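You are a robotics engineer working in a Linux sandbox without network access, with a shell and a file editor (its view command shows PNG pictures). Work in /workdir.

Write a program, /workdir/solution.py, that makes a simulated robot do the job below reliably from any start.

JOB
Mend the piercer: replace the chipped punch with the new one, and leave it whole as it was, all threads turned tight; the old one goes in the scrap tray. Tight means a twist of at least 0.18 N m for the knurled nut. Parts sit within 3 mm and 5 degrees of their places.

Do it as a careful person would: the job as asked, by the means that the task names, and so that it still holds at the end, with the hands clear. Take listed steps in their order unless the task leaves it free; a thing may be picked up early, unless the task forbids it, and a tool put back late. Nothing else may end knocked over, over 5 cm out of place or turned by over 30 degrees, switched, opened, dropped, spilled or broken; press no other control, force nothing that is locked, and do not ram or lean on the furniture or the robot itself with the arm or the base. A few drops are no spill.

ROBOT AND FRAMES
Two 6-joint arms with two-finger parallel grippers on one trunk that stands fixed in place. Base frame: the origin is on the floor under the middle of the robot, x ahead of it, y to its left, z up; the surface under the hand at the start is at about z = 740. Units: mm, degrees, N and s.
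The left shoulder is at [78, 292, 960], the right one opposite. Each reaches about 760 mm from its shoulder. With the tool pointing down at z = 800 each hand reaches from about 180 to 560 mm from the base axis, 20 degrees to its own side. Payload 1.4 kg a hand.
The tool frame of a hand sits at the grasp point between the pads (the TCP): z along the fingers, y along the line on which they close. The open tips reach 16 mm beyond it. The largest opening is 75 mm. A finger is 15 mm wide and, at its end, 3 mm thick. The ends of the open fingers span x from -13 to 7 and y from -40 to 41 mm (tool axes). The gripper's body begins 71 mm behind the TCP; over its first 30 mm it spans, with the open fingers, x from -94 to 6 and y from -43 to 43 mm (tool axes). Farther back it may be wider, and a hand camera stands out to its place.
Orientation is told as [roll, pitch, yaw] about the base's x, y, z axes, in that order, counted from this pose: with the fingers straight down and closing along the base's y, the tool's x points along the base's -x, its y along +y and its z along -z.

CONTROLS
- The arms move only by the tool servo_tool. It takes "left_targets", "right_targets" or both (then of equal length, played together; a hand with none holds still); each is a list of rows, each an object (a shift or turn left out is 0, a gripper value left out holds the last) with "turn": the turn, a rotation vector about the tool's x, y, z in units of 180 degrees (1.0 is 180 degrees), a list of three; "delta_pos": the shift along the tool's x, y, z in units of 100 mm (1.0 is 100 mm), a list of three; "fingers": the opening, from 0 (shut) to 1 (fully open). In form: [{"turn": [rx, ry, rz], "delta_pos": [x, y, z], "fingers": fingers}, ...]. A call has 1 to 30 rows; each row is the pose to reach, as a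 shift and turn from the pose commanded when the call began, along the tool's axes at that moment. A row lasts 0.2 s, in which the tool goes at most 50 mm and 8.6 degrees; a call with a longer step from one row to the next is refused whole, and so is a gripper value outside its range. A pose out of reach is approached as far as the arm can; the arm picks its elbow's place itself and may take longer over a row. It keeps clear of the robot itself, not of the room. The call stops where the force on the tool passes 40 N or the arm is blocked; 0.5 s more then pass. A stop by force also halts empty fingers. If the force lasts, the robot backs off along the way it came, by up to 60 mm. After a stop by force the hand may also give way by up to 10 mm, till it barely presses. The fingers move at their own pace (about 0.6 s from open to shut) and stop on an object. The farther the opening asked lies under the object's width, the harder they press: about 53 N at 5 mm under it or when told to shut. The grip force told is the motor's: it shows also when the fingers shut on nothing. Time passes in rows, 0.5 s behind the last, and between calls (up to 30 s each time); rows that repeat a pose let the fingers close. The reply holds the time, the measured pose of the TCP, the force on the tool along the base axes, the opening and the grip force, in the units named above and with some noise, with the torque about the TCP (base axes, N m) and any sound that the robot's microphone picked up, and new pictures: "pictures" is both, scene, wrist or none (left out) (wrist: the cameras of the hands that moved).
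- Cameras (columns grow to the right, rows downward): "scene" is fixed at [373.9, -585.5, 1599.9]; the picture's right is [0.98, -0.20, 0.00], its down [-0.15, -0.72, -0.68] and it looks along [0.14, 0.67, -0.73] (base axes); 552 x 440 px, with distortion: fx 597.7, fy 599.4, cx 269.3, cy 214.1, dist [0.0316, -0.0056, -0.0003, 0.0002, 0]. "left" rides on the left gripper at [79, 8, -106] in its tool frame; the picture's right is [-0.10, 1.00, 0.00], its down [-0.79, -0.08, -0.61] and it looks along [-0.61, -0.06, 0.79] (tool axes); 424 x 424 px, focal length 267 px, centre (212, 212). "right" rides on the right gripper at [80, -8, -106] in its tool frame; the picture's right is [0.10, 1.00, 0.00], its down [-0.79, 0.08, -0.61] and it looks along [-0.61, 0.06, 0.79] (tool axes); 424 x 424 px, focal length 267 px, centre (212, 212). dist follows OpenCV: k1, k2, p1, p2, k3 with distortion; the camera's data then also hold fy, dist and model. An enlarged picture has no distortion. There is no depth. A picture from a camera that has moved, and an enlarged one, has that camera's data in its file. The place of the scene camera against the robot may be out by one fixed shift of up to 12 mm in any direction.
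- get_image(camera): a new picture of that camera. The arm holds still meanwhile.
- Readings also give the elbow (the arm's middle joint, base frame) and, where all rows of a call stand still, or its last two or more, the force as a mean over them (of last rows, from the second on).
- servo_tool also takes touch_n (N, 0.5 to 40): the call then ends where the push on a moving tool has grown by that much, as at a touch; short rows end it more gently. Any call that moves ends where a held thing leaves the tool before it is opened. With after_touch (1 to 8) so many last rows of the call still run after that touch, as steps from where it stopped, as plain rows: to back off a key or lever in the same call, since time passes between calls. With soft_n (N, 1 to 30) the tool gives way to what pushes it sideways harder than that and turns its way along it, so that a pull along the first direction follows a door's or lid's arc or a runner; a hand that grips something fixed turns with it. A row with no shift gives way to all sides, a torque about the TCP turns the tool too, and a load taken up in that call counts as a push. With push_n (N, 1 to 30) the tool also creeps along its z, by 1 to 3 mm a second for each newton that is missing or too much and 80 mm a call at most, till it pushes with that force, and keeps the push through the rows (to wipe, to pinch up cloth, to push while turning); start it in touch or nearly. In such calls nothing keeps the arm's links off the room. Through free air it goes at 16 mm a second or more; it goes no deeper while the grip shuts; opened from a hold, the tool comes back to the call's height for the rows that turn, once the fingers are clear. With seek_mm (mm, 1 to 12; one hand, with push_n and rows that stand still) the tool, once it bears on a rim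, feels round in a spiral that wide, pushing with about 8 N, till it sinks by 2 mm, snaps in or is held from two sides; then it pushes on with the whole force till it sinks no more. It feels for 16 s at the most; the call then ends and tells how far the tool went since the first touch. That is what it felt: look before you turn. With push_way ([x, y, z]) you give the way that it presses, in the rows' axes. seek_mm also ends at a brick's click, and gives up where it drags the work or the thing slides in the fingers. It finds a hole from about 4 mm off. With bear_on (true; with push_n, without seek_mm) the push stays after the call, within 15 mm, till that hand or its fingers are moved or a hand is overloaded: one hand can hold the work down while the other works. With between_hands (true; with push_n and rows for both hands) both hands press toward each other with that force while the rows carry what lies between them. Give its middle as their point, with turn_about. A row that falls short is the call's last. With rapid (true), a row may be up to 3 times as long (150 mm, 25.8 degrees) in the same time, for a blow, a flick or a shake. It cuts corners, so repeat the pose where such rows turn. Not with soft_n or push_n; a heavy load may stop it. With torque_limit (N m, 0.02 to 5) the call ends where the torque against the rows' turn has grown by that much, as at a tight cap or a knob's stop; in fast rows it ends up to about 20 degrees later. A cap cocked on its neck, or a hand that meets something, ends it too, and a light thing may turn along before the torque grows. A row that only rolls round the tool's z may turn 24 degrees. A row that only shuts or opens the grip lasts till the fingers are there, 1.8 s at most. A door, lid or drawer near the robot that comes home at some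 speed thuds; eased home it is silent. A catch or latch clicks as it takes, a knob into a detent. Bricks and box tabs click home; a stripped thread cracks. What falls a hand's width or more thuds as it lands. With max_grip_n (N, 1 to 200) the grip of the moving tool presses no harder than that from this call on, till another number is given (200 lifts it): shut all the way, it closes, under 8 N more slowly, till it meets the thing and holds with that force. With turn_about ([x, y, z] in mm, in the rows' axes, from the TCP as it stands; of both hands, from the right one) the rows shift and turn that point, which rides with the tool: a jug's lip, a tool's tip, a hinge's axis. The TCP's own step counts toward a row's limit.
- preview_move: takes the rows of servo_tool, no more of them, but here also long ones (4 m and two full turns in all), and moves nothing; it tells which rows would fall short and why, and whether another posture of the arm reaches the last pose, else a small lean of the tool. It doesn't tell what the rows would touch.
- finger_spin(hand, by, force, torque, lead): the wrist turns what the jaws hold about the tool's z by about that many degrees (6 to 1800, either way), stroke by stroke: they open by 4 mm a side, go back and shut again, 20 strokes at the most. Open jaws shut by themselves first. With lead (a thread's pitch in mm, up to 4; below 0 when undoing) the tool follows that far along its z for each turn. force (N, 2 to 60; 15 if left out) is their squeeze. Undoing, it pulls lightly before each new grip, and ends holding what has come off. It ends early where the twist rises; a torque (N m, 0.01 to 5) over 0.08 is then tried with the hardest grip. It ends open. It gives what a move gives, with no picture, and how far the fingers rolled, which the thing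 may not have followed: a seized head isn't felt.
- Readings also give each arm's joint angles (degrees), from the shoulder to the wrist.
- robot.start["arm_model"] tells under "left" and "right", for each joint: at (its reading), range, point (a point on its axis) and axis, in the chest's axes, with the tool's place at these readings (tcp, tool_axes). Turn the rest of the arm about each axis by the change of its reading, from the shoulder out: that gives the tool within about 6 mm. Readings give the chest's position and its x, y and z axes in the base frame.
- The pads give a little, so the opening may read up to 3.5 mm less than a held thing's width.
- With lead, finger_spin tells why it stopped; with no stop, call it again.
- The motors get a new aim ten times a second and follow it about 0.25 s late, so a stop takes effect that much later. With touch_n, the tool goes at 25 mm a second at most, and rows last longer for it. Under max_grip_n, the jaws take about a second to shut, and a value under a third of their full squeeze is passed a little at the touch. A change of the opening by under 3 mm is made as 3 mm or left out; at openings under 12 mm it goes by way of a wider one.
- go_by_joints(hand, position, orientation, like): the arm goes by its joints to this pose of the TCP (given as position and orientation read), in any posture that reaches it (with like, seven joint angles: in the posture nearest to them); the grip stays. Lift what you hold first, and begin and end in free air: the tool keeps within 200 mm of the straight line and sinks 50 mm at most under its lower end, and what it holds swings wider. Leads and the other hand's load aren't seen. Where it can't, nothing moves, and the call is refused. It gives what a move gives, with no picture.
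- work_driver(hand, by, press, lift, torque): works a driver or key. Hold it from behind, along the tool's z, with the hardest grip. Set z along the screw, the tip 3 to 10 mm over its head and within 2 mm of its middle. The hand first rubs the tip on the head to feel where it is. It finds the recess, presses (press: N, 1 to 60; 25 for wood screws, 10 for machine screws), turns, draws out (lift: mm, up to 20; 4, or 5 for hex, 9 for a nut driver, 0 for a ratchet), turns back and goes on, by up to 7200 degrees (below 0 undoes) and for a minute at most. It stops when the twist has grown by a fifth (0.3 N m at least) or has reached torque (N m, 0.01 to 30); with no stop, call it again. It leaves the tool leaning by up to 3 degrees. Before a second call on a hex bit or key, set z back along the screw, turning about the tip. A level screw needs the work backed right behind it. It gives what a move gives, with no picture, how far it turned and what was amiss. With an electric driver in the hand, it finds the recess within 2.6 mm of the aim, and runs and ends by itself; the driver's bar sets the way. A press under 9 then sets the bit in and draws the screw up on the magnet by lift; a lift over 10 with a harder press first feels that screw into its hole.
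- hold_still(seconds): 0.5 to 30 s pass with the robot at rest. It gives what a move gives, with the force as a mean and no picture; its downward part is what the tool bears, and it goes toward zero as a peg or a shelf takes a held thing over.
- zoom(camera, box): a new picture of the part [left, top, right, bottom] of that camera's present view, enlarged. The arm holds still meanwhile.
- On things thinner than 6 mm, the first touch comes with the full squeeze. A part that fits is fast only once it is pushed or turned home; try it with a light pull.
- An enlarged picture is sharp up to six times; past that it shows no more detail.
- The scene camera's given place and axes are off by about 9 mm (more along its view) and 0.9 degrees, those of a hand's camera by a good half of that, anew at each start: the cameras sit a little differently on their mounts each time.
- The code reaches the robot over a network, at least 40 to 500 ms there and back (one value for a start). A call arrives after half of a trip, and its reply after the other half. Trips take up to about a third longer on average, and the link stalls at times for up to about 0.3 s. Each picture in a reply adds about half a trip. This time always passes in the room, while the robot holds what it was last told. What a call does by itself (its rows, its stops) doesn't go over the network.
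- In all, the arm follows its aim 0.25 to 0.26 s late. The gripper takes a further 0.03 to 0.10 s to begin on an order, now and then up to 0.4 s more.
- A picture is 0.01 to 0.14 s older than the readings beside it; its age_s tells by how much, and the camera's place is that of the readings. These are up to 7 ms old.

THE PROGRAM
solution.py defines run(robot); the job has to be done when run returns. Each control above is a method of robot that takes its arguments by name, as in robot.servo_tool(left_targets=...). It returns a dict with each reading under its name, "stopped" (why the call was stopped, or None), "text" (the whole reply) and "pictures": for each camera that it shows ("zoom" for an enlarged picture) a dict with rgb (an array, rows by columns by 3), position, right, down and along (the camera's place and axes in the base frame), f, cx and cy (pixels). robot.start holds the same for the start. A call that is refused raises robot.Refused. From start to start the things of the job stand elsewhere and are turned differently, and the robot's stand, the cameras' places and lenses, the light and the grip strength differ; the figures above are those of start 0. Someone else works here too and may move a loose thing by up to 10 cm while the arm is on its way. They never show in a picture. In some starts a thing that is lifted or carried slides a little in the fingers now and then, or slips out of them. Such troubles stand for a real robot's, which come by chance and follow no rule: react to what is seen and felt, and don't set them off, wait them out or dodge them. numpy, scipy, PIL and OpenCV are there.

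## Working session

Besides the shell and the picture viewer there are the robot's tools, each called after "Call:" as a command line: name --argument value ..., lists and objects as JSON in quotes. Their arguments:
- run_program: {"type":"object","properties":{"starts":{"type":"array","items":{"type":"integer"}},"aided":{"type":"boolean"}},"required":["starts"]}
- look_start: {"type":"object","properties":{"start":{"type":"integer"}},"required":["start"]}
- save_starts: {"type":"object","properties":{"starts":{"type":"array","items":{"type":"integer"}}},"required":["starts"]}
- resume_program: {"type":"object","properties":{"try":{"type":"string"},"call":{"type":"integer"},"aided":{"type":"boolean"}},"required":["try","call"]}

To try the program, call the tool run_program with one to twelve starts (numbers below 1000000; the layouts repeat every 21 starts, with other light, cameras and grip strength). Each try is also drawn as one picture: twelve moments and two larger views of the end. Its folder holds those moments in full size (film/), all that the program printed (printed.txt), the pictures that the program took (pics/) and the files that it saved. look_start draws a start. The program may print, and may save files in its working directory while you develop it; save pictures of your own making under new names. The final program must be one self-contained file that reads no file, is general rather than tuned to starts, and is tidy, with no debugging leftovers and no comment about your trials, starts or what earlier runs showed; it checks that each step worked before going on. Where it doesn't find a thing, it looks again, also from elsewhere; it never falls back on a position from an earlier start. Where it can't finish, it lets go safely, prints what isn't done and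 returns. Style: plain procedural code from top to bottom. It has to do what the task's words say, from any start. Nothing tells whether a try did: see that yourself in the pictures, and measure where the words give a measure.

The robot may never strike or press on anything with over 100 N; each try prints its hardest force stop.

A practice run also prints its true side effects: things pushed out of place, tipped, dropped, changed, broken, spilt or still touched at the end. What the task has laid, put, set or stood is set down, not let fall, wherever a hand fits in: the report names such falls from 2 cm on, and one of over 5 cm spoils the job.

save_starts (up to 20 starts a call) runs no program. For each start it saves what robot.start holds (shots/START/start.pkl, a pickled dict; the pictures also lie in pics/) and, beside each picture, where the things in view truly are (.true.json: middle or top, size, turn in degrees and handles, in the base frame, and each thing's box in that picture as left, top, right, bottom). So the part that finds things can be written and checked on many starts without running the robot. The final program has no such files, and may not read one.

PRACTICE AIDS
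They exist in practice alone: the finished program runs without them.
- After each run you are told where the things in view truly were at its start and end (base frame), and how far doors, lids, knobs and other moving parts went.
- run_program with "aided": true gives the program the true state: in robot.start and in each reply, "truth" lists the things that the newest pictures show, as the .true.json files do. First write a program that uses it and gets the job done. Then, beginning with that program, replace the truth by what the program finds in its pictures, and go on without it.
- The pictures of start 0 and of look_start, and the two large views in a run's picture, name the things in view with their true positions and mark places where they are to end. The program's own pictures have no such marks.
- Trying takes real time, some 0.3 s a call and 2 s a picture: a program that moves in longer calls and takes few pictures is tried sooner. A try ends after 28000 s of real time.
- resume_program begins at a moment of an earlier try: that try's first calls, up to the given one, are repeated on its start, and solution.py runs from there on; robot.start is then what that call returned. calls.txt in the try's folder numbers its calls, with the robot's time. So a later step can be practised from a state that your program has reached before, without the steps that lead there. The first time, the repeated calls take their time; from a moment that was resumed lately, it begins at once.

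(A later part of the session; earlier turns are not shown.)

```bash
cd /workdir && cat src/40_arm* src/50_look*
```

```text
# ---------------------------------------------------------------- the arms

JOINTS = [0, 1, 3, 4, 5, 6]
STIFFNESS = np.array([80e3, 80e3, 80e3, 10e3, 10e3, 10e3])
RUN_UP = np.radians([1.4, 0, 0, 0, 3.2, 2.0])


def read_pose(hand):
    reading = now['reading']
    axes = Rotation.from_euler('xyz', reading[hand + '_orientation'], degrees=True).as_matrix() @ FINGERS_DOWN
    return frame(reading[hand + '_position'], axes)


def opening(hand):
    return now['reading'][hand + '_gripper_width']


def set_up_arm(hand, start):
    model, chest = start['arm_model'][hand], np.array(start['chest position'])
    now[hand] = dict(
        name=hand, at=np.radians(model['at'])[JOINTS], limits=np.radians(model['range'])[JOINTS],
        points=np.array(model['point'])[JOINTS] + chest, axes=unit(np.array(model['axis'])[JOINTS]),
        tool=frame(model['tcp'] + chest, turn(turn_vector(np.transpose(model['tool_axes'])))),
        errors=np.zeros(6), play=np.zeros(6), way=np.zeros(6), aim=read_pose(hand), agreed=False, held=None,
        sag=np.radians([0, -0.25, 0, 0, 0, 0]), drag=np.radians([0.27, 1.1, 0.35, 0.5, 0.5, 0.42]))
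    now[hand]['limits'][2, 0] = np.radians(23)


def forward(hand, joints):
    """The tool's pose in the base frame at these joint angles, and its change with each of them."""
    arm, moved = now[hand], np.eye(4)
    points, axes = np.empty((6, 3)), np.empty((6, 3))
    for k, (point, axis) in enumerate(zip(arm['points'], arm['axes'])):
        points[k], axes[k] = carry(moved, point), moved[:3, :3] @ axis
        swing = turn(axis * (joints[k] - arm['at'][k]))
        moved = moved @ frame(point - swing @ point, swing)
    pose = moved @ arm['tool']
    return pose, np.vstack([np.cross(axes, pose[:3, 3] - points).T, axes.T])


def backward(hand, pose, joints, limits=(-np.inf, np.inf)):
    """The joint angles nearest to those given that put the tool at a pose of the base frame, and what is missed."""
    weights = np.array([1, 1, 1, 100, 100, 100])
    for _ in range(40):
        reached, slopes = forward(hand, joints)
        missed, slopes = outer_gap(reached, pose) * weights, slopes * weights[:, None]
        pull = slopes.T @ missed
        slopes = slopes * ~((joints <= limits[0]) & (pull < 0) | (joints >= limits[1]) & (pull > 0))
        step = np.linalg.solve(slopes.T @ slopes + 20 * np.eye(6), slopes.T @ missed)
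        joints = np.clip(joints + step * 0.35 / max(0.35, np.abs(step).max()), *limits)
        if np.abs(step).max() < 2e-5:
            break
    return joints, np.abs(missed).max()


def read_joints(hand):
    return backward(hand, read_pose(hand), np.radians(now['reading'][hand + '_joint angles'])[JOINTS])[0]


def pose_at(hand, joints):
    """Where the tool truly is at these readings, going by what the hand's camera has seen of the holder."""
    arm = now[hand]
    return inverse(arm['bench']) @ forward(hand, joints + arm['errors'] + arm['play'])[0]


def tool_pose(hand):
    return pose_at(hand, read_joints(hand))


def joints_for(hand, pose, near):
    """The joint readings at which the tool truly has this pose, or comes nearest to it, and what is missed."""
    arm = now[hand]
    off = arm['errors'] + arm['play']
    joints, missed = backward(hand, arm['bench'] @ pose, near + off, arm['limits'].T + off + np.radians([[3], [-3]]))
    return joints - off, missed


def learn_arm(hand, seen, doubt):
    """Takes in a sighting of the tool's true pose, with its covariance along the bench's axes.

    It refines the joints' lasting errors and the bench's place before this arm; the rest is put down to play.
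    """
    arm, joints = now[hand], read_joints(hand)
    bench_axes = np.kron(np.eye(2), arm['bench'][:3, :3])
    looseness = np.diag(np.radians([0.25, 0.25, 0.35, 0.35, 0.25, 0.25]) ** 2)
    doubt = bench_axes @ doubt @ bench_axes.T
    pose, slopes = forward(hand, joints + arm['errors'])
    by_bench = np.zeros((6, 4))
    by_bench[:3, :3], by_bench[:, 3] = np.eye(3), np.r_[np.cross(UP, pose[:3, 3] - arm['bench'][:3, 3]), UP]
    by_all, noise = np.c_[slopes, -by_bench], slopes @ looseness @ slopes.T + doubt
    gain = arm['doubt'] @ by_all.T @ np.linalg.inv(by_all @ arm['doubt'] @ by_all.T + noise + spread(0.5, 0.5, 0.5, 0.2, 0.2, 0.2))
    change = gain @ outer_gap(pose, arm['bench'] @ seen)
    arm['doubt'] = arm['doubt'] - gain @ by_all @ arm['doubt']
    arm['errors'] = arm['errors'] + change[:6]
    arm['bench'] = nudge(frame(change[6:9]) @ arm['bench'], np.r_[0, 0, 0, UP * change[9]])
    pose, slopes = forward(hand, joints + arm['errors'])
    arm['play'] = looseness @ slopes.T @ np.linalg.solve(noise, outer_gap(pose, arm['bench'] @ seen))


def between(start, end, stride, angle):
    """Even steps from start to end, of at most stride mm and angle degrees."""
    step = gap(start, end)
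    count = int(np.ceil(max(1, np.linalg.norm(step[:3]) / stride, np.degrees(np.linalg.norm(step[3:])) / angle)))
    return [nudge(start, step * k / count) for k in range(1, count + 1)]


def aim_for(hand, joints, way=0):
    """The aim at which the joints come to these readings, against their sag, their load and the drag of going that way."""
    arm = now[hand]
    load = forward(hand, joints)[1][2] * arm['held']['weight'] / STIFFNESS if arm['held'] else 0
    return forward(hand, joints + arm['sag'] + load + way * arm['drag'])[0]


def agree_aim(hand):
    """Rows count from the robot's last aim, so this sets that aim to the one that is kept here. Needs free air."""
    arm = now[hand]
    angles = Rotation.from_matrix(arm['aim'][:3, :3] @ FINGERS_DOWN).as_euler('xyz', degrees=True)
    try:
        now['reading'] = now['robot'].go_by_joints(hand=hand, position=arm['aim'][:3, 3].tolist(), orientation=angles.tolist(),
                                                   like=list(now['reading'][hand + '_joint angles']))
        arm.update(way=np.zeros(6), agreed=True)
    except now['robot'].Refused:
        arm['agreed'] = False


def check_load(hand):
    """Notices if the held thing has left the fingers."""
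    thing = now[hand]['held']
    if thing and opening(hand) < thing['width'] - 5:
        thing['pose'], now[hand]['held'] = tool_pose(hand) @ thing['grip'], None
        raise Missed('the %s has slipped' % thing['name'])


def send(hand, aims, width=None, **options):
    """Plays aims, poses of the base frame, one a row; says whether they were played as given."""
    arm = now[hand]
    aims = [pose for start, end in zip([arm['aim']] + aims, aims) for pose in between(start, end, 48, 8.4)]
    fingers = {} if width is None else {'fingers': float(np.clip(width / 75, 0, 1))}
    for first in range(0, len(aims), 30):
        part = aims[first:first + 30]
        steps = [gap(arm['aim'], pose) for pose in part]
        rows = [{'delta_pos': (step[:3] / 100).tolist(), 'turn': (step[3:] / np.pi).tolist(), **fingers} for step in steps]
        now['reading'] = now['robot'].servo_tool(**{hand + '_targets': rows}, **options)
        cut_short = now['reading']['stopped'] or 'out of reach' in now['reading']['text']
        arm.update(dict(aim=read_pose(hand), way=np.zeros(6), agreed=False) if cut_short else dict(aim=part[-1]))
        check_load(hand)
        if cut_short:
            return False
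    return True


def follow(hand, poses, width=None, trust=0.3):
    """Leads the tool through true poses, one a row.

    What a joint falls short at the end is learnt with that trust; it is 0 for a move that may touch something.
    """
    arm = now[hand]
    joints = turning = read_joints(hand)
    aims, way, run = [], arm['way'], np.zeros(6)
    for pose in poses:
        joints = joints_for(hand, pose, joints)[0]
        step = (joints - turning) * (np.abs(joints - turning) > np.radians(0.15))
        run = np.where(step * way < 0, 0, run) + np.abs(step)
        way, turning = np.where(step, np.sign(step), way), turning + step
        aims.append(aim_for(hand, joints, way))
    arm['way'] = way
    if send(hand, aims + aims[-1:], width) and trust and joints[2] > np.radians(32):
        short = np.clip(joints - read_joints(hand), -0.02, 0.02) * (run > np.radians(0.8))
        arm['sag'] = np.clip(arm['sag'] + trust * short, -0.03, 0.03)
        arm['drag'] = np.clip(arm['drag'] + 0.1 * short * way, 0.002, 0.03)
        dbg2('short', np.degrees(joints - read_joints(hand)), way * (run > np.radians(0.8)), 'sag', np.degrees(arm['sag']), 'drag', np.degrees(arm['drag']), 'q3 %.0f' % np.degrees(joints[2]))


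def sink(hand, pose, end=0, clear=8, trust=0.5):
    """Comes straight down from well above a pose, to end mm over it. With friction, that repeats better than a short move.

    The joints that have no part in the descent run up from one side, and are at rest from clear mm over the pose on.
    """
    joints, path = read_joints(hand), []
    for z in np.arange(clear + 28, end - 1, -4):
        joints = joints_for(hand, raised(pose, z), joints)[0]
        path.append(pose_at(hand, joints - RUN_UP * np.clip((z - clear) / 16, 0, 1)))
    start = tool_pose(hand)
    free = raised(start, max(0.0, pose[2, 3] + clear - start[2, 3]))
    follow(hand, between(start, free, 8, 7) + between(free, path[0], 12, 5) + path, trust=trust)


def relax(hand):
    """Aims at where the tool is, so that it presses on nothing."""
    now[hand]['way'] = np.zeros(6)
    send(hand, [aim_for(hand, read_joints(hand))])


def move(hand, *poses, stride=30.0, **options):
    """Goes through true poses in straight lines, and eases off toward the last."""
    stops = [tool_pose(hand), *poses]
    path = [pose for start, end in zip(stops, stops[1:]) for pose in between(start, end, stride, 7)]
    ease = gap(path[-1], ([stops[0]] + path)[-2])
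    if np.linalg.norm(ease[:3]) > 6 or np.linalg.norm(ease[3:]) > np.radians(3):
        path[-1:] = [nudge(path[-1], ease * share) for share in (0.5, 0.25, 0.08, 0)]
    follow(hand, path, **options)


def set_fingers(hand, width, **options):
    send(hand, [now[hand]['aim']], width, **options)


def hand_pose(point, yaw, tilt):
    """The tool pose that has the middle of the fingertips at a point, facing yaw and leaning forward by tilt."""
    axes = tipped(yaw, -tilt) @ FINGERS_DOWN
    return frame(np.asarray(point, float) - axes @ (0, 0, 16), axes)


def heading(hand, point):
    """The yaw that faces from the hand's shoulder to a point."""
    arm = now[hand]
    x, y, _ = np.asarray(point, float) - carry(inverse(arm['bench']), arm['points'][0])
    return np.degrees(np.arctan2(y, x))


def posture(hand, pose):
    """The degrees of room that the tightest joint has at a pose (below 0 if out of reach), and the elbow's bend."""
    arm = now[hand]
    side = np.sign(arm['axes'][0][2])
    facing = heading(hand, pose[:3, 3])
    near = np.radians([side * facing, 50, 65, 50, 90, side * ((facing - yaw_of(pose) + 180) % 360 - 180)])
    joints, missed = joints_for(hand, pose, near)
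    room = np.degrees(np.minimum(joints - arm['limits'][:, 0], arm['limits'][:, 1] - joints)) - 3
    return -missed if missed > 0.5 else room.min(), np.degrees(joints[2])


# ---------------------------------------------------------------- things on the bench

def edge_points(things):
    return np.vstack([carry(pose, outline(solids, np.array([-400.0, 0, 200]))[:, :3]) for solids, pose in things])


def extent(thing, pose):
    """The lowest and the highest corner of the box round a thing."""
    points = carry(pose, thing['points'])
    return np.array([points.min(0), points.max(0)])


def resting(thing, spot, axes):
    """The pose with these axes that has a thing's middle over a spot, and its lowest point on it."""
    low, high = extent(thing, frame(axes=axes))
    return frame(np.subtract(spot, np.r_[(low + high)[:2] / 2, low[2]]), axes)


def settled(thing, pose):
    """A pose without the slight lean that a fit gives a thing on its foot or its head. A round thing gets its y level."""
    lean = lean_of(pose)
    if lean < (12 if thing['round'] else 4):
        return frame(pose[:3, 3], tipped(yaw_of(pose), 0))
    if not thing['round']:
        return pose
    if lean > 160:
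        return frame(pose[:3, 3], tipped(yaw_of(pose), 180))
    return frame(pose[:3, 3], tipped(np.degrees(np.arctan2(pose[1, 2], pose[0, 2])), lean))


def things_at(places, leave_out=None):
    return [(thing['solids'], thing['pose']) for thing in now['things'].values() if thing['place'] in places and thing is not leave_out]


def standing(leave_out=None):
    """The bench and all that is known to stand on it, as (solids, pose)."""
    return [(BENCH, np.eye(4)), (HOLDER, np.eye(4))] + things_at(('holder', 'loose'), leave_out)


# ---------------------------------------------------------------- looking

def camera_in_tool(hand, picture):
    """The camera's given pose in the tool frame, from a picture that came with the present reading."""
    axes = turn(turn_vector(np.c_[picture['right'], picture['down'], picture['along']]))
    return inverse(read_pose(hand)) @ frame(picture['position'], axes)


def take_picture(hand, points=None, most=2):
    """A picture of the hand's camera; with points of the tool frame, enlarged by up to most times to show just them."""
    arm, robot = now[hand], now['robot']
    now['reading'] = robot.hold_still(seconds=0.5)
    if points is None:
        return robot.get_image(camera=hand)['pictures'][hand]
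    pixels = project(arm['lens'], carry(inverse(arm['camera']), points))
    size = np.array(arm['lens']['rgb'].shape[1::-1])
    half = np.clip(np.ptp(pixels, axis=0).max() / 2, size.min() / 2 / most, size.min() / 2)
    middle = np.clip((pixels.min(0) + pixels.max(0)) / 2, half, size - half)
    return robot.zoom(camera=hand, box=[int(edge) for edge in np.r_[middle - half, middle + half]])['pictures']['zoom']


def find_fingertips(hand):
    """Finds how the camera truly sits on the hand, from the open fingertips in its picture."""
    arm = now[hand]
    picture = take_picture(hand, [(x, y, z) for x, z in ((20, 25), (-40, -10)) for y in (-56, 56)])
    tips, given = [(finger_tips(opening(hand)), np.eye(4))], inverse(arm['camera'])
    found = fit(picture, tips, [frame((0, 0, depth)) @ given for depth in (-10, 0, 10)], [], firm(6, 6, 6, 0.03, 0.03, 0.03), 12, 6)
    if found['score'] > 0.55:
        arm['camera'] = inverse(found['pose'])
    return found['score'] > 0.55


def in_front(hand, leave_out=None):
    """The gripper and what it holds, in the camera's frame."""
    tool, held = inverse(now[hand]['camera']), now[hand]['held']
    return [(gripper(opening(hand)), tool)] + ([(held['solids'], tool @ held['grip'])] if held and held is not leave_out else [])


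def bench_in_camera(hand):
    return inverse(tool_pose(hand) @ now[hand]['camera'])


def sight_holder(hand, picture, doubt):
    """Corrects the hand's pose by the holder as a picture shows it; doubt is how far off the pose may be."""
    firmness, view = firm(2 * doubt, 2 * doubt, 2 * doubt, doubt / 4, doubt / 4, doubt / 4), bench_in_camera(hand)
    others = in_front(hand) + placed([(BENCH, np.eye(4))] + things_at(['loose']), view)
    found = fit(picture, [(HOLDER, np.eye(4))] + things_at(['holder']), [view], others, firmness, 1.5 * doubt, 2 if doubt < 10 else 5)
    if found['score'] < 0.5 or found['count'] < 120:
        return False
    seen = inverse(now[hand]['camera'] @ found['pose'])
    lever = np.eye(6)
    lever[:3, 3:] = np.cross(np.eye(3), seen[:3, 3]).T
    learn_arm(hand, seen, lever @ np.linalg.inv(found['information'] + firmness) @ lever.T)
    now[hand]['seen from'] = read_pose(hand)
    return True


def look(hand):
    """Takes a picture, and corrects the hand's pose if it shows the holder."""
    arm, picture = now[hand], take_picture(hand)
    since = gap(arm['seen from'], read_pose(hand))
    doubt = min(20, 4 + 0.07 * np.linalg.norm(since[:3]) + 6 * np.linalg.norm(since[3:]))
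    arm['sighted'] = sight_holder(hand, picture, doubt) or doubt < 14 and sight_holder(hand, picture, 20)
    return picture


def sight(hand, picture, thing, guesses, firmness, reach=0.0, tries=2):
    """The pose of a thing near one of some guesses, as a picture shows it, and the score of that."""
    view = bench_in_camera(hand)
    others = in_front(hand, thing) + placed(standing(thing), view)
    found = fit(picture, [(thing['solids'], np.eye(4))], [view @ guess for guess in guesses], others, firmness, reach, tries)
    return inverse(view) @ found['pose'], found['score'] * min(1, found['count'] / 40)


def sight_grip(hand):
    """Finds how the held thing sits in the fingers."""
    thing = now[hand]['held']
    points, axes = carry(thing['grip'], thing['points']), np.kron(np.eye(2), thing['grip'][:3, :3])
    picture = take_picture(hand, np.vstack([points - 6, points + 6]))
    for firmness, reach, least in ((firm(5, 2, 5, 1, 4, 1), 6, SEEN), (firm(10, 2, 10, 1, 12, 1), 15, FOUND)):
        pose, score = sight(hand, picture, thing, [tool_pose(hand) @ thing['grip']], axes.T @ firmness @ axes, reach)
        if score > least:
            dbg2('grip', score, gap(thing['grip'], inverse(tool_pose(hand)) @ pose))
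            thing['grip'] = inverse(tool_pose(hand)) @ pose
            return


def likeness(image, colour):
    """How much each pixel's hue is like that of a colour, from 0 to 1."""
    shares = (image + 6) / (image + 6).sum(2, keepdims=True) - np.divide(colour, sum(colour))
    return np.exp(-0.5 * (shares ** 2).sum(2) / 0.07 ** 2).astype(np.float32)


def mean_at(picture, image, points):
    return (sample(image, project(picture, points))[..., 0] * in_picture(picture, points)).mean(1)


def search_holder(hand, picture):
    """Searches a wide view for the holder's yellow rim round its grey top, and puts the bench frame there."""
    arm, image = now[hand], smooth(picture, 0.8)
    base = inverse(arm['bench'] @ tool_pose(hand) @ arm['camera'])
    rim = [(x, y, 8) for x in (-39, 39) for y in range(-100, 101, 10)] + [(x, y, 8) for x in range(-30, 31, 10) for y in (-103, 103)]
    top = [(x, y, 25) for x in (-18, 18) for y in range(-70, 71, 14)]
    yellow = cv2.GaussianBlur(cv2.dilate(likeness(image, PAINT), np.ones((7, 7))), (0, 0), 2)
    grey = cv2.GaussianBlur(likeness(image, STEEL), (0, 0), 2)
    spots = np.array([(x, y, arm['bench'][2, 3]) for x in range(380, 680, 5) for y in range(-300, 300, 5)], float)
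    tries = []
    for yaw in range(-45, 46, 3):
        score = np.prod([mean_at(picture, match, carry(base, spots[:, None] + carry(upright(0, 0, 0, yaw), points)))
                         for match, points in ((yellow, rim), (grey, top))], 0)
        tries.append((score.max(), yaw, spots[score.argmax()]))
    _, yaw, spot = max(tries, key=lambda tried: tried[0])
    before, arm['bench'] = arm['bench'], upright(*spot, yaw)
    arm['sighted'] = sight_holder(hand, picture, 16)
    if not arm['sighted']:
        arm['bench'] = before
    return arm['sighted']


def oddness(hand, picture, thing):
    """Compares every fourth pixel with what is known to be there, apart from a thing.

    It gives those pixels, the points and colours that are expected there, and how odd each pixel is, from 0 to 1.
    """
    pixels = np.stack(np.meshgrid(*[np.arange(1.5, length, 4) for length in picture['rgb'].shape[1::-1]]), -1)
    hits, expected = cast(picture, in_front(hand) + placed(standing(thing), bench_in_camera(hand)), pixels.reshape(-1, 2))
    image, odd = sample(smooth(picture, 1.0), pixels), np.ones(pixels.shape[:2], np.float32)
    kinds = np.unique(np.round(12 * unit(expected)), axis=0, return_inverse=True)[1].reshape(odd.shape)
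    for kind in np.unique(kinds):
        usual, near = np.median(image[kinds == kind], axis=0), cv2.dilate(np.uint8(kinds == kind), np.ones((5, 5))) > 0
        odd[near] = np.minimum(odd[near], np.linalg.norm(relative(image[near] - usual, (image[near] + usual) / 2), axis=1))
    return pixels.reshape(-1, 2), hits, expected.reshape(image.shape), odd ** 2 / (odd ** 2 + ODD ** 2)


def stands_out(hand, picture, thing, pose):
    """How odd the pixels are, on average, that a thing covers at a pose."""
    pixels, hits, _, odd = oddness(hand, picture, thing)
    covered = cast(picture, [(thing['solids'], bench_in_camera(hand) @ pose)], pixels)[0][:, 2] < hits[:, 2]
    return odd.ravel()[covered].sum() / (covered.sum() + 20)


def likely_places(hand, picture, thing):
    """Where a wide view shows a thing's colour, with nothing else to account for it, and where the thing was last.

    Each place is a pose of the thing, on the bench or on what stands there.
    """
    view, colour, (_, hits, expected, odd) = bench_in_camera(hand), thing['solids'][0]['colour'], oddness(hand, picture, thing)
    spots = carry(inverse(view), hits)
    odd *= 1 - 0.6 * cv2.dilate(likeness(expected, colour), np.ones((3, 3)))
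    odd *= np.interp(carry(now[hand]['bench'], spots)[:, 0], (REACH - 20, REACH + 20), (1, 0.2)).reshape(odd.shape)
    match = cv2.resize(odd, picture['rgb'].shape[1::-1]) * likeness(smooth(picture, 1.0), colour)
    match = cv2.GaussianBlur(match, (0, 0), 1.5) - cv2.GaussianBlur(match, (0, 0), 0.5 * np.ptp(thing['points'], axis=0).max())
    spots = spots[(np.abs(spots) < (240, 520, PLATE_TOP + 1)).all(1)]
    if not len(spots):
        return []
    points = thing['points'][::len(thing['points']) // 30]
    points = points - 4 * unit(points - points.mean(0))
    stances = [resting(thing, (0, 0, 0), tipped(yaw, lean)) for yaw, lean in thing['stances']]
    scores = np.array([mean_at(picture, match, carry(view, spots[:, None] + carry(stance, points))) for stance in stances])
    away = np.linalg.norm(spots[:, :2] - extent(thing, thing['pose']).mean(0)[:2], axis=1)
    scores, places = scores / (1 + (away / 250) ** 2), []
    while len(places) < 4 and scores.max() > 0.03:
        stance, spot = np.unravel_index(scores.argmax(), scores.shape)
        dbg2('place', spots[spot], scores.max())
        scores[:, np.linalg.norm(spots - spots[spot], axis=1) < 35] = 0
        places.append(frame(spots[spot]) @ stances[stance])
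    return places + [resting(thing, spots[away.argmin()], tipped(yaw_of(thing['pose']), 0))] * int(away.min() < 30)


def tumbled(hand, thing, place):
    """The ways that a thing may lie, each on the same support as a place and in line with it from the hand's camera."""
    box = extent(thing, place)
    ray = box.mean(0) - (tool_pose(hand) @ now[hand]['camera'])[:3, 3]
    poses = [resting(thing, (*box.mean(0)[:2], box[0, 2]), tipped(yaw_of(place), 0) @ axes) for axes in thing['tumbles']]
    return [frame((ray / ray[2] - UP) * (extent(thing, pose) - box).mean(0)[2]) @ pose for pose in poses]


def is_taken(thing, pose):
    """Whether a pose puts a thing where a like one is known to be."""
    taken = [(0, y, PUNCH_TOP - 28) for y in POCKETS if y]
    taken += [extent(other, other['pose']).mean(0) for other in now['things'].values()
              if other is not thing and other['round'] and other['place']]
    return thing['round'] and np.linalg.norm(taken - extent(thing, pose).mean(0), axis=1).min() < 13


def search(hand, picture, thing, strictness):
    """Searches a wide view for a loose thing by its colour, and then enlarged ones by its edges, whichever way it lies."""
    best, lean = strictness * thing['least'], 15 if len(thing['tumbles']) > 1 else 0.5
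    for place in likely_places(hand, picture, thing):
        guesses = tumbled(hand, thing, place)
        closer = take_picture(hand, carry(inverse(tool_pose(hand)), carry(place, thing['points'] + 35 * unit(thing['points'] - thing['points'].mean(0)))), 4)
        pose, score = sight(hand, closer, thing, guesses, firm(10, 10, 3, lean, lean, 0.1 if thing['round'] else 10), 16, 3 + len(guesses) // 2)
        score *= stands_out(hand, closer, thing, pose)
        dbg('search', thing['name'], round(score, 2), 'from', place[:3, 3], 'at', extent(thing, pose).mean(0), 'lean %.0f' % lean_of(pose))
        if score > best and not is_taken(thing, pose):
            best = score
            thing.update(place='loose', pose=settled(thing, pose))
        if best > 1.3 * thing['least']:
            break
```

```bash
cd /workdir && cat src/60_reach* src/70_handle*
```

```text
# ---------------------------------------------------------------- getting about

def side_of(hand):
    return 1 if hand == 'left' else -1


def tip_height(pose):
    return carry(pose, [(-6.5, 0, 16), (6.5, 0, 16)])[:, 2].min()


def body_height(pose):
    return carry(pose, HAND_CORNERS)[:, 2].min()


def aloft(hand, pose):
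    """The pose, raised till the hand and its load pass over everything."""
    held = now[hand]['held']
    lowest = min(tip_height(pose), body_height(pose), extent(held, pose @ held['grip'])[0, 2] if held else np.inf)
    tallest = max(PUNCH_TOP, edge_points(standing())[:, 2].max())
    return raised(pose, max(0.0, tallest + 18 - lowest))


def rise(hand, goal=None):
    """Lifts the hand straight up to a goal, or else till it is clear of everything."""
    goal = aloft(hand, tool_pose(hand)) if goal is None else goal
    for _ in range(3):
        if goal[2, 3] - tool_pose(hand)[2, 3] > 5:
            move(hand, goal, stride=8)
    if not now[hand]['agreed'] and not now[hand]['held']:
        agree_aim(hand)


def park(hand):
    if not now[hand]['parked']:
        rise(hand)
        move(hand, hand_pose((-190, 330 * side_of(hand), 200), -10 * side_of(hand), 5), stride=40)
    now[hand]['parked'] = True


def travel(hand, pose, width=None):
    """Brings the hand to a place above a pose, with the other hand out of the way."""
    park(HANDS[hand == 'left'])
    now[hand]['parked'] = False
    rise(hand)
    move(hand, aloft(hand, pose), width=width)


def skimming(thing, pose, points, floor):
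    """The lowest pose, straight over or under the one given, at which a held thing and the hand safely pass points."""
    near = cKDTree(carry(pose, thing['points'])[:, :2]).query(points[:, :2], distance_upper_bound=MARGIN)[0] < MARGIN
    pose = raised(pose, points[near, 2].max(initial=floor) + MARGIN - extent(thing, pose)[0, 2])
    while min(clearance(pose @ inverse(thing['grip']), thing['width'], points), body_height(pose @ inverse(thing['grip']))) < 7:
        pose = raised(pose, 4)
    return pose


def convey(hand, target, floor):
    """Carries the held thing to a place over a target. It stays low, so it goes round the holder rather than over it."""
    park(HANDS[hand == 'left'])
    thing, points, now[hand]['parked'] = now[hand]['held'], edge_points(standing()), False
    start, paths = tool_pose(hand) @ thing['grip'], []
    for corners in ([], [start], [target], [start, target]):
        stops = [start] + [frame((LANE - corner[0, 3], 0, 0)) @ corner for corner in corners] + [target]
        path = [start] + [pose for ends in zip(stops, stops[1:]) for pose in between(*ends, 10, 5)]
        paths.append([skimming(thing, pose, points, floor) for pose in path])
    path = min(paths, key=lambda path: sum((extent(thing, pose)[0, 2] + 12) ** 2 for pose in path))
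    heights, rows = np.array([pose[2, 3] for pose in path]), np.arange(len(path))
    lifts = (heights - 12 * np.maximum(np.abs(rows[:, None] - rows) - 1, 0)).max(1) - heights
    path = [raised(pose, lift) @ inverse(thing['grip']) for pose, lift in zip(path, lifts)]
    dbg2('convey', [(int(p[0, 3]), int(p[1, 3]), int(extent(thing, p @ thing['grip'])[0, 2])) for p in path[::3]])
    rise(hand, path[0])
    move(hand, *path[1:])


def view_pose(hand, x, y):
    """A pose from which the hand's camera sees the bench round a spot, past the fingers."""
    facing = heading(hand, (x, y, 0))
    for tilt in range(10, 41, 5):
        slant, pose = np.radians(tilt + 18), hand_pose((0, 0, 0), facing, tilt)
        eye = carry(upright(x, y, 0, facing), (-320 * np.sin(slant), 0, 320 * np.cos(slant)))
        pose = frame(eye - (pose @ now[hand]['camera'])[:3, 3]) @ pose
        if posture(hand, pose)[0] > 10:
            break
    return pose


# ---------------------------------------------------------------- choosing hands and grips

def clearance(pose, width, points):
    """How near the gripper and its camera come to points."""
    points = carry(inverse(pose), points[points[:, 2] > tip_height(pose)])
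    return min((points @ solid['planes'][:, :3].T + solid['planes'][:, 3]).max(1).min(initial=99)
               for solid in gripper(width) + [HAND_CAMERA])


def ease(hand, pose, width, points, lift=88):
    """How easily the hand takes a pose and rises from it: 1 is with room to spare all round, below 0 not at all.

    A stretched arm is hard to place, so it counts for less.
    """
    room, elbow = posture(hand, pose)
    return min(room / 10, np.interp(elbow, (26, 44, 58, 80), (0, 0.4, 0.85, 1)), 0.6 + posture(hand, raised(pose, lift))[0] / 15,
               (clearance(pose, width, points) - 1) / 6, (body_height(pose) - 5) / 10)


def easiest(hand, thing, poses, grip, points):
    """Among poses of a thing, the one at which a hand holds it most easily with a grip: that ease and that pose."""
    tools = [pose @ inverse(grip) for pose in poses]
    aside = [abs((yaw_of(tool) - heading(hand, tool[:3, 3]) + 180) % 360 - 180) for tool in tools]
    best, chosen = -99.0, poses[0]
    for k in np.argsort(aside):
        if aside[k] < 135 and body_height(tools[k]) > 0 and best < 1 - aside[k] / 400:
            value = ease(hand, tools[k], thing['width'] + SPARE, points) - aside[k] / 400
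            best, chosen = (value, poses[k]) if value > best else (best, chosen)
    return best, chosen


def grip_of(thing, tilt, across=0, lean=0):
    """The pose in the tool frame of a thing that leans so, when the hand takes it leaning by tilt."""
    pose = frame(axes=tipped(0, lean))
    point = carry(pose, (0, 0, thing['waist']))
    point[2] = max(point[2] - thing['bite'], extent(thing, pose)[0, 2] + 1) + 6 * abs(np.sin(np.radians(tilt)))
    return inverse(hand_pose(point, across, tilt)) @ pose


def plan_move(thing, targets):
    """The best way to take a thing to one of some targets: its ease, the hand, the grip, and the thing's pose as that grip meets it."""
    points, pose, best = edge_points(standing(thing)), thing['pose'], (-np.inf,)
    lean = lean_of(pose) if thing['round'] else 0
    on_end = thing['round'] and not 10 < lean < 170
    starts = [pose @ upright(0, 0, 0, yaw) for yaw in range(0, 360, 15)] if on_end else [pose]
    sides = [-90, 90] if not thing['round'] else [0] if lean < 10 else [0, 180]
    for tilt in sorted(range(10 if lean_of(pose) < 1 else -40, 46, 5), key=lambda tilt: abs(tilt - 10)):
        cost = abs(tilt - 10) / 150
        for hand, across in itertools.product(HANDS, sides):
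            grip = grip_of(thing, tilt, across, lean)
            here, start = easiest(hand, thing, starts, grip, points)
            if here - cost > best[0]:
                value = min(here, easiest(hand, thing, targets, grip, points)[0]) - cost
                best = (value, hand, grip, start) if value > best[0] else best
    return best


def room_round(thing, points, shifts):
    """How far points of a thing, shifted in each of some ways, are from all else as seen from above, up to what the fingers need."""
    points = shifts[:, None, :2] + points[::3, :2]
    sides = [ConvexHull(edge_points([other])[:, :2]).equations for other in standing(thing)[1:]]
    return np.min([(points @ side[:, :2].T + side[:, 2]).max(2).min(1, initial=35) for side in sides], 0)


def free_spot(thing, x, y):
    """The spot on the board that is nearest to (x, y) and has room for a thing."""
    spots = np.array([(x, y, 0.0) for x in range(-135, 100, 10) for y in range(-240, 241, 10)])
    return spots[np.argmin(np.linalg.norm(spots - (x, y, 0), axis=1) - 20 * room_round(thing, thing['points'], spots))]


def ways_to_rest(thing, spots, lean):
    return [resting(thing, spot, tipped(yaw, lean)) for spot in spots for yaw in range(0, 360 if thing['round'] else 1, 15)]


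def on_the_holder(thing):
    return ways_to_rest(thing, [thing['seat'][:3, 3]], 0)


def in_the_tray(thing):
    tray = now['things']['tray']
    locate(tray)
    return ways_to_rest(thing, [(*tray['pose'][:2, 3], 4)], 0 if lean_of(thing['pose']) < 45 else 95)


def aside(thing):
    """Upright on the near strip of the board, where both hands reach well."""
    return ways_to_rest(thing, [free_spot(thing, *thing['aside'])], 0)


def work_spots(thing):
    return [free_spot(thing, x, y) for x in (-120, -50) for y in (-230, -130, 130, 230)]


def stood_up(thing):
    """So nearly upright that the thing rights itself."""
    return ways_to_rest(thing, work_spots(thing), 9)


def laid_down(thing):
    return ways_to_rest(thing, work_spots(thing), 96)


def laid_ready(thing):
    """Lying so that a hand can lean far enough to stand it up from there."""
    poses, points = laid_down(thing), edge_points(standing(thing))
    grips = [grip_of(thing, 42, 180, 96), grip_of(thing, -38, 0, 96)]
    eases = [max(easiest(hand, thing, [pose], grip, points)[0] for hand in HANDS for grip in grips) for pose in poses]
    return [pose for pose, value in zip(poses, eases) if value > max(eases) - 0.25]

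# ---------------------------------------------------------------- finding things

def survey(hand):
    """Finds the hand's camera on the hand and the holder on the bench, from one place after another."""
    arm = now[hand]
    for x, y in ((10, 40), (40, 140), (0, -80), (-50, 60), (-20, 200), (30, 0)):
        travel(hand, view_pose(hand, x, y * side_of(hand)), 75)
        arm['calibrated'] = arm['calibrated'] or find_fingertips(hand)
        if arm['calibrated'] and search_holder(hand, take_picture(hand)):
            return
    raise Stuck('the %s hand does not see the punch holder' % hand)


def in_view(hand, picture, thing):
    """Whether a picture would show most of a thing, if it stood where it was last seen."""
    points = carry(bench_in_camera(hand) @ thing['pose'], thing['points'][::5])
    free = cast(picture, in_front(hand), project(picture, points))[0][:, 2] == FAR
    return (in_picture(picture, points) & free).mean() > 0.8


def confirm(hand, picture, thing, reach):
    """Whether a picture shows a thing about where it should be; if so, its pose is corrected."""
    guess, turning = thing['pose'].copy(), 0.1 if thing['round'] else 8
    firmness = firm(8, 8, 2, 0.5, 0.5, turning) if lean_of(guess) < 1 else firm(6, 6, 6, 6, 6, turning)
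    if thing['place'] == 'holder':
        guess[:2, 3], firmness = thing['seat'][:2, 3], firm(thing['play'], thing['play'], 5, 0.5, 0.5, min(turning, 1))
        reach *= not now[hand]['sighted']
    pose, score = sight(hand, picture, thing, [guess], firmness, reach)
    dbg2('confirm', thing['name'], round(score, 2), pose[:3, 3], 'lean %.0f' % lean_of(pose))
    if score > SEEN:
        thing['pose'] = settled(thing, pose)
    return score > SEEN


def expect(hand, thing, reach):
    if not confirm(hand, look(hand), thing, reach):
        raise Missed('the %s is not where it was' % thing['name'])


def search_seat(hand, picture, thing):
    """Searches a picture for a missing part on the holder, where it belongs."""
    guesses = [raised(thing['seat'], height) for height in thing['heights']]
    pose, score = sight(hand, picture, thing, guesses, firm(thing['play'], thing['play'], 2, 0.5, 0.5, 1), tries=3)
    dbg('on seat?', thing['name'], round(score, 2), pose[:3, 3])
    if score > FOUND and np.linalg.norm([gap(guess, pose)[:3] for guess in guesses], axis=1).min() < 3.5:
        thing.update(place='holder', pose=settled(thing, pose))


def review(hand, picture, strictness=1.0):
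    """Searches a picture for the things that are missing, or are no longer where they were."""
    for thing in now['things'].values():
        moved = thing['place'] == 'loose' and in_view(hand, picture, thing) and not confirm(hand, picture, thing, 12)
        if not thing['place'] and thing['near seat'] and now[hand]['sighted']:
            search_seat(hand, picture, thing)
        if moved or not thing['place']:
            search(hand, picture, thing, strictness)


def locate(thing):
    """Looks for a thing whose place is not known: where it was last, then all over the bench, then less strictly."""
    last = np.clip(thing['pose'][:2, 3], (-120, -380), (120, 380))
    spots = [(x, y) for x in (60, -80) for y in (-330, -190, -70, 70, 190, 330)]
    spots = sorted([last] + spots, key=lambda spot: np.linalg.norm(last - spot))
    for (x, y), strictness in [(spot, 1.0) for spot in spots] + [(spot, 0.7) for spot in spots[:5]]:
        if thing['place']:
            break
        hand = min(HANDS, key=lambda hand: abs(heading(hand, (x, y, 0))) + 360 * bool(now[hand]['held']))
        travel(hand, view_pose(hand, x, y), 75)
        picture = look(hand)
        if not now[hand]['sighted'] and abs(y) < 100:
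            search_holder(hand, picture)
        review(hand, picture, strictness)
    if not thing['place']:
        raise Stuck('the %s is not to be found' % thing['name'])


# ---------------------------------------------------------------- taking and putting

def shut_on(hand, thing, grip):
    """Shuts the fingers on a thing that stands between them; the pads set it square and in their middle."""
    set_fingers(hand, 0, max_grip_n=200)
    if not -4 < opening(hand) - thing['width'] < 2:
        set_fingers(hand, thing['width'] + SPARE)
        raise Missed('the fingers have not got the %s' % thing['name'])
    seen = inverse(tool_pose(hand)) @ thing['pose']
    thing['grip'] = frame(axes=turn(np.cross(seen[:3, :3] @ grip[1, :3], (0, 1, 0)))) @ seen
    thing['grip'][1, 3] = 0
    thing['place'], thing['cramped'], now[hand]['held'] = 'hand', False, thing


def let_go(hand, place):
    thing, now[hand]['held'] = now[hand]['held'], None
    thing.update(place=place, pose=settled(thing, tool_pose(hand) @ thing['grip']))
    relax(hand)
    set_fingers(hand, thing['width'] + SPARE)


def headroom(thing, grip):
    """How far the fingers have to rise from a grip to pass over the thing."""
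    return max(4.0, extent(thing, thing['pose'])[1, 2] - tip_height(thing['pose'] @ inverse(grip)))


def close_in(hand, thing, grip, near):
    """Corrects the place of the open fingers till they are that near to a grip."""
    for attempt in range(8):
        expect(hand, thing, 6)
        goal = thing['pose'] @ inverse(grip)
        off = outer_gap(goal, tool_pose(hand))
        dbg2('close in', off[:3], np.degrees(off[3:]))
        if max(np.hypot(*off[:2]) / 1.3, abs(off[2])) < near + 0.7 * max(0, attempt - 3):
            return
        sink(hand, goal, clear=headroom(thing, grip))
        if now['reading']['stopped']:
            break
    thing['cramped'] = True
    raise Missed('the fingers do not get round the %s' % thing['name'])


def reach_for(hand, thing, grip):
    """Brings the open fingers round a thing, looking on the way."""
    travel(hand, thing['pose'] @ inverse(grip), thing['width'] + SPARE)
    expect(hand, thing, 14)
    move(hand, raised(thing['pose'] @ inverse(grip), headroom(thing, grip) + 14), stride=8)
    close_in(hand, thing, grip, 2.0)


def rake(thing):
    """Drags a thing to where it is easier to take, with the shut fingertips on its middle."""
    own, points = carry(thing['pose'], thing['points']), edge_points(standing(thing))
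    ways = np.array([turn(UP * angle) @ (length, 0, 0) for angle in np.radians(range(0, 360, 30)) for length in (18, 45)])
    room = sum(room_round(thing, own, share * ways) for share in (0.3, 0.6, 1))
    way, top = ways[np.argmax(room - 0.2 * ways[:, 0])], extent(thing, thing['pose']).mean(0)
    top[2] = own[np.linalg.norm(own[:, :2] - top[:2], axis=1) < 14, 2].max() + 9
    tools = [(hand, hand_pose(top, heading(hand, top) + aside, tilt)) for tilt in range(10, 61, 10) for aside in (0, -30, 30, -60, 60) for hand in HANDS]
    hand, tool = max(tools, key=lambda tried: min(0.8, ease(*tried, thing['width'] + SPARE, points)))
    grip = inverse(tool) @ thing['pose']
    dbg('rake', thing['name'], hand, way, 'ease %.2f' % ease(hand, tool, thing['width'] + SPARE, points))
    reach_for(hand, thing, grip)
    set_fingers(hand, 0, max_grip_n=20)
    pressing = raised(thing['pose'] @ inverse(grip), -24)
    move(hand, pressing, stride=3, trust=0)
    pressing = frame(way) @ pressing
    move(hand, pressing, stride=3, trust=0)
    lag = np.clip(outer_gap(tool_pose(hand), pressing)[:3], -25, 25) * (1, 1, 0)
    follow(hand, between(pressing, frame(lag) @ pressing, 3, 1), trust=0)
    thing.update(pose=frame(way) @ thing['pose'], cramped=False)
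    raise Missed('the %s has been raked free' % thing['name'])


def load_off(hand, target):
    """How far the held thing is from a target."""
    return outer_gap(target, tool_pose(hand) @ now[hand]['held']['grip'])[:3]


def lower(hand, target, beyond):
    """Lowers the held thing straight down onto a target, aiming somewhat beyond it."""
    goal = target @ inverse(now[hand]['held']['grip'])
    follow(hand, [raised(goal, z) for z in np.arange(-beyond, max(0.0, load_off(hand, target)[2]), 3)[::-1]], trust=0)


def fit_in(hand, thing, target):
    """Brings the held thing over its place on the holder and fits it there; says whether it is down.

    Strokes that stop over the rim show how far the arm is off, and the next is aimed against that. One that goes on
    and is held up, bears lightly; after that the aim is varied, too. The plate hides the holder, so it looks from beside it.
    """
    rim = raised(target, thing['rim'] - target[2, 3])
    hides, shift, end, misses = thing['solids'] is PLATE, np.zeros(3), 4, 0
    for stroke in range(18):
        if hides and (stroke == 0 or misses and end < 0):
            sink(hand, frame(shift - (50, 0, 0)) @ rim @ inverse(thing['grip']), 4, trust=0.5 * (stroke == 0))
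            look(hand)
            sight_grip(hand)
        vary = frame(min(2.0, 0.5 * misses) * np.array([np.cos(2.4 * misses), np.sin(2.4 * misses), 0]) * (misses > 1))
        sink(hand, frame(shift) @ vary @ rim @ inverse(thing['grip']), end, trust=0)
        lag = load_off(hand, vary @ raised(rim, end))
        if not hides:
            look(hand)
            sight_grip(hand)
        off = load_off(hand, rim)
        dbg('stroke', thing['name'], end, 'lag', lag, 'off', off, 'F', now['reading'][hand + '_force'])
        if end < 0 and off[2] < -4:
            for beyond in (8, 20):
                lower(hand, frame(shift) @ target, beyond)
                dbg('home', load_off(hand, target), now['reading'][hand + '_force'])
                if load_off(hand, target)[2] < 2.5:
                    return True
        else:
            shift -= np.clip(lag, -6, 6) * (1, 1, end > 0) * (0.5 if stroke else 0.9)
        misses += end < 0
        end = -12 if np.hypot(*off[:2]) < 3.5 and abs(off[2]) < 9 else 4
    return False


def set_down(hand, thing, target):
    """Lowers the held thing till the board or the tray bears it; says whether it does."""
    move(hand, raised(target, 14) @ inverse(thing['grip']), stride=8)
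    for beyond in (10, 20, 30):
        lower(hand, target, beyond)
        dbg('set down', load_off(hand, target), now['reading'][hand + '_force'])
        if load_off(hand, target)[2] > 5 - beyond:
            return True
    return False


def put(hand, thing, destination):
    """Takes the held thing to its destination and lets go of it there; says whether it has, or still holds it."""
    on_holder, tray = destination is on_the_holder, now['things']['tray']
    target = easiest(hand, thing, destination(thing), thing['grip'], edge_points(standing()))[1]
    thing['near seat'] = thing['near seat'] or on_holder
    convey(hand, target, TRAY_TOP if destination is in_the_tray else 0)
    picture = look(hand)
    sight_grip(hand)
    if not on_holder:
        if destination is in_the_tray and not confirm(hand, picture, tray, 12):
            tray['place'] = None
            return False
        review(hand, picture)
        if min(np.linalg.norm(gap(target, pose)[:3]) for pose in destination(thing)) > 15:
            return False
    if not (fit_in if on_holder else set_down)(hand, thing, target):
        return False
    let_go(hand, 'holder' if on_holder else 'loose')
    thing['near seat'] = on_holder
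    rise(hand)
    expect(hand, thing, 8)
    dbg('put', thing['name'], thing['place'], thing['pose'][:3, 3], 'lean %.0f' % lean_of(thing['pose']))
    if on_holder and abs(thing['pose'][2, 3] - target[2, 3]) > 4:
        raise Missed('the %s is not down on its seat' % thing['name'])
    return True
```

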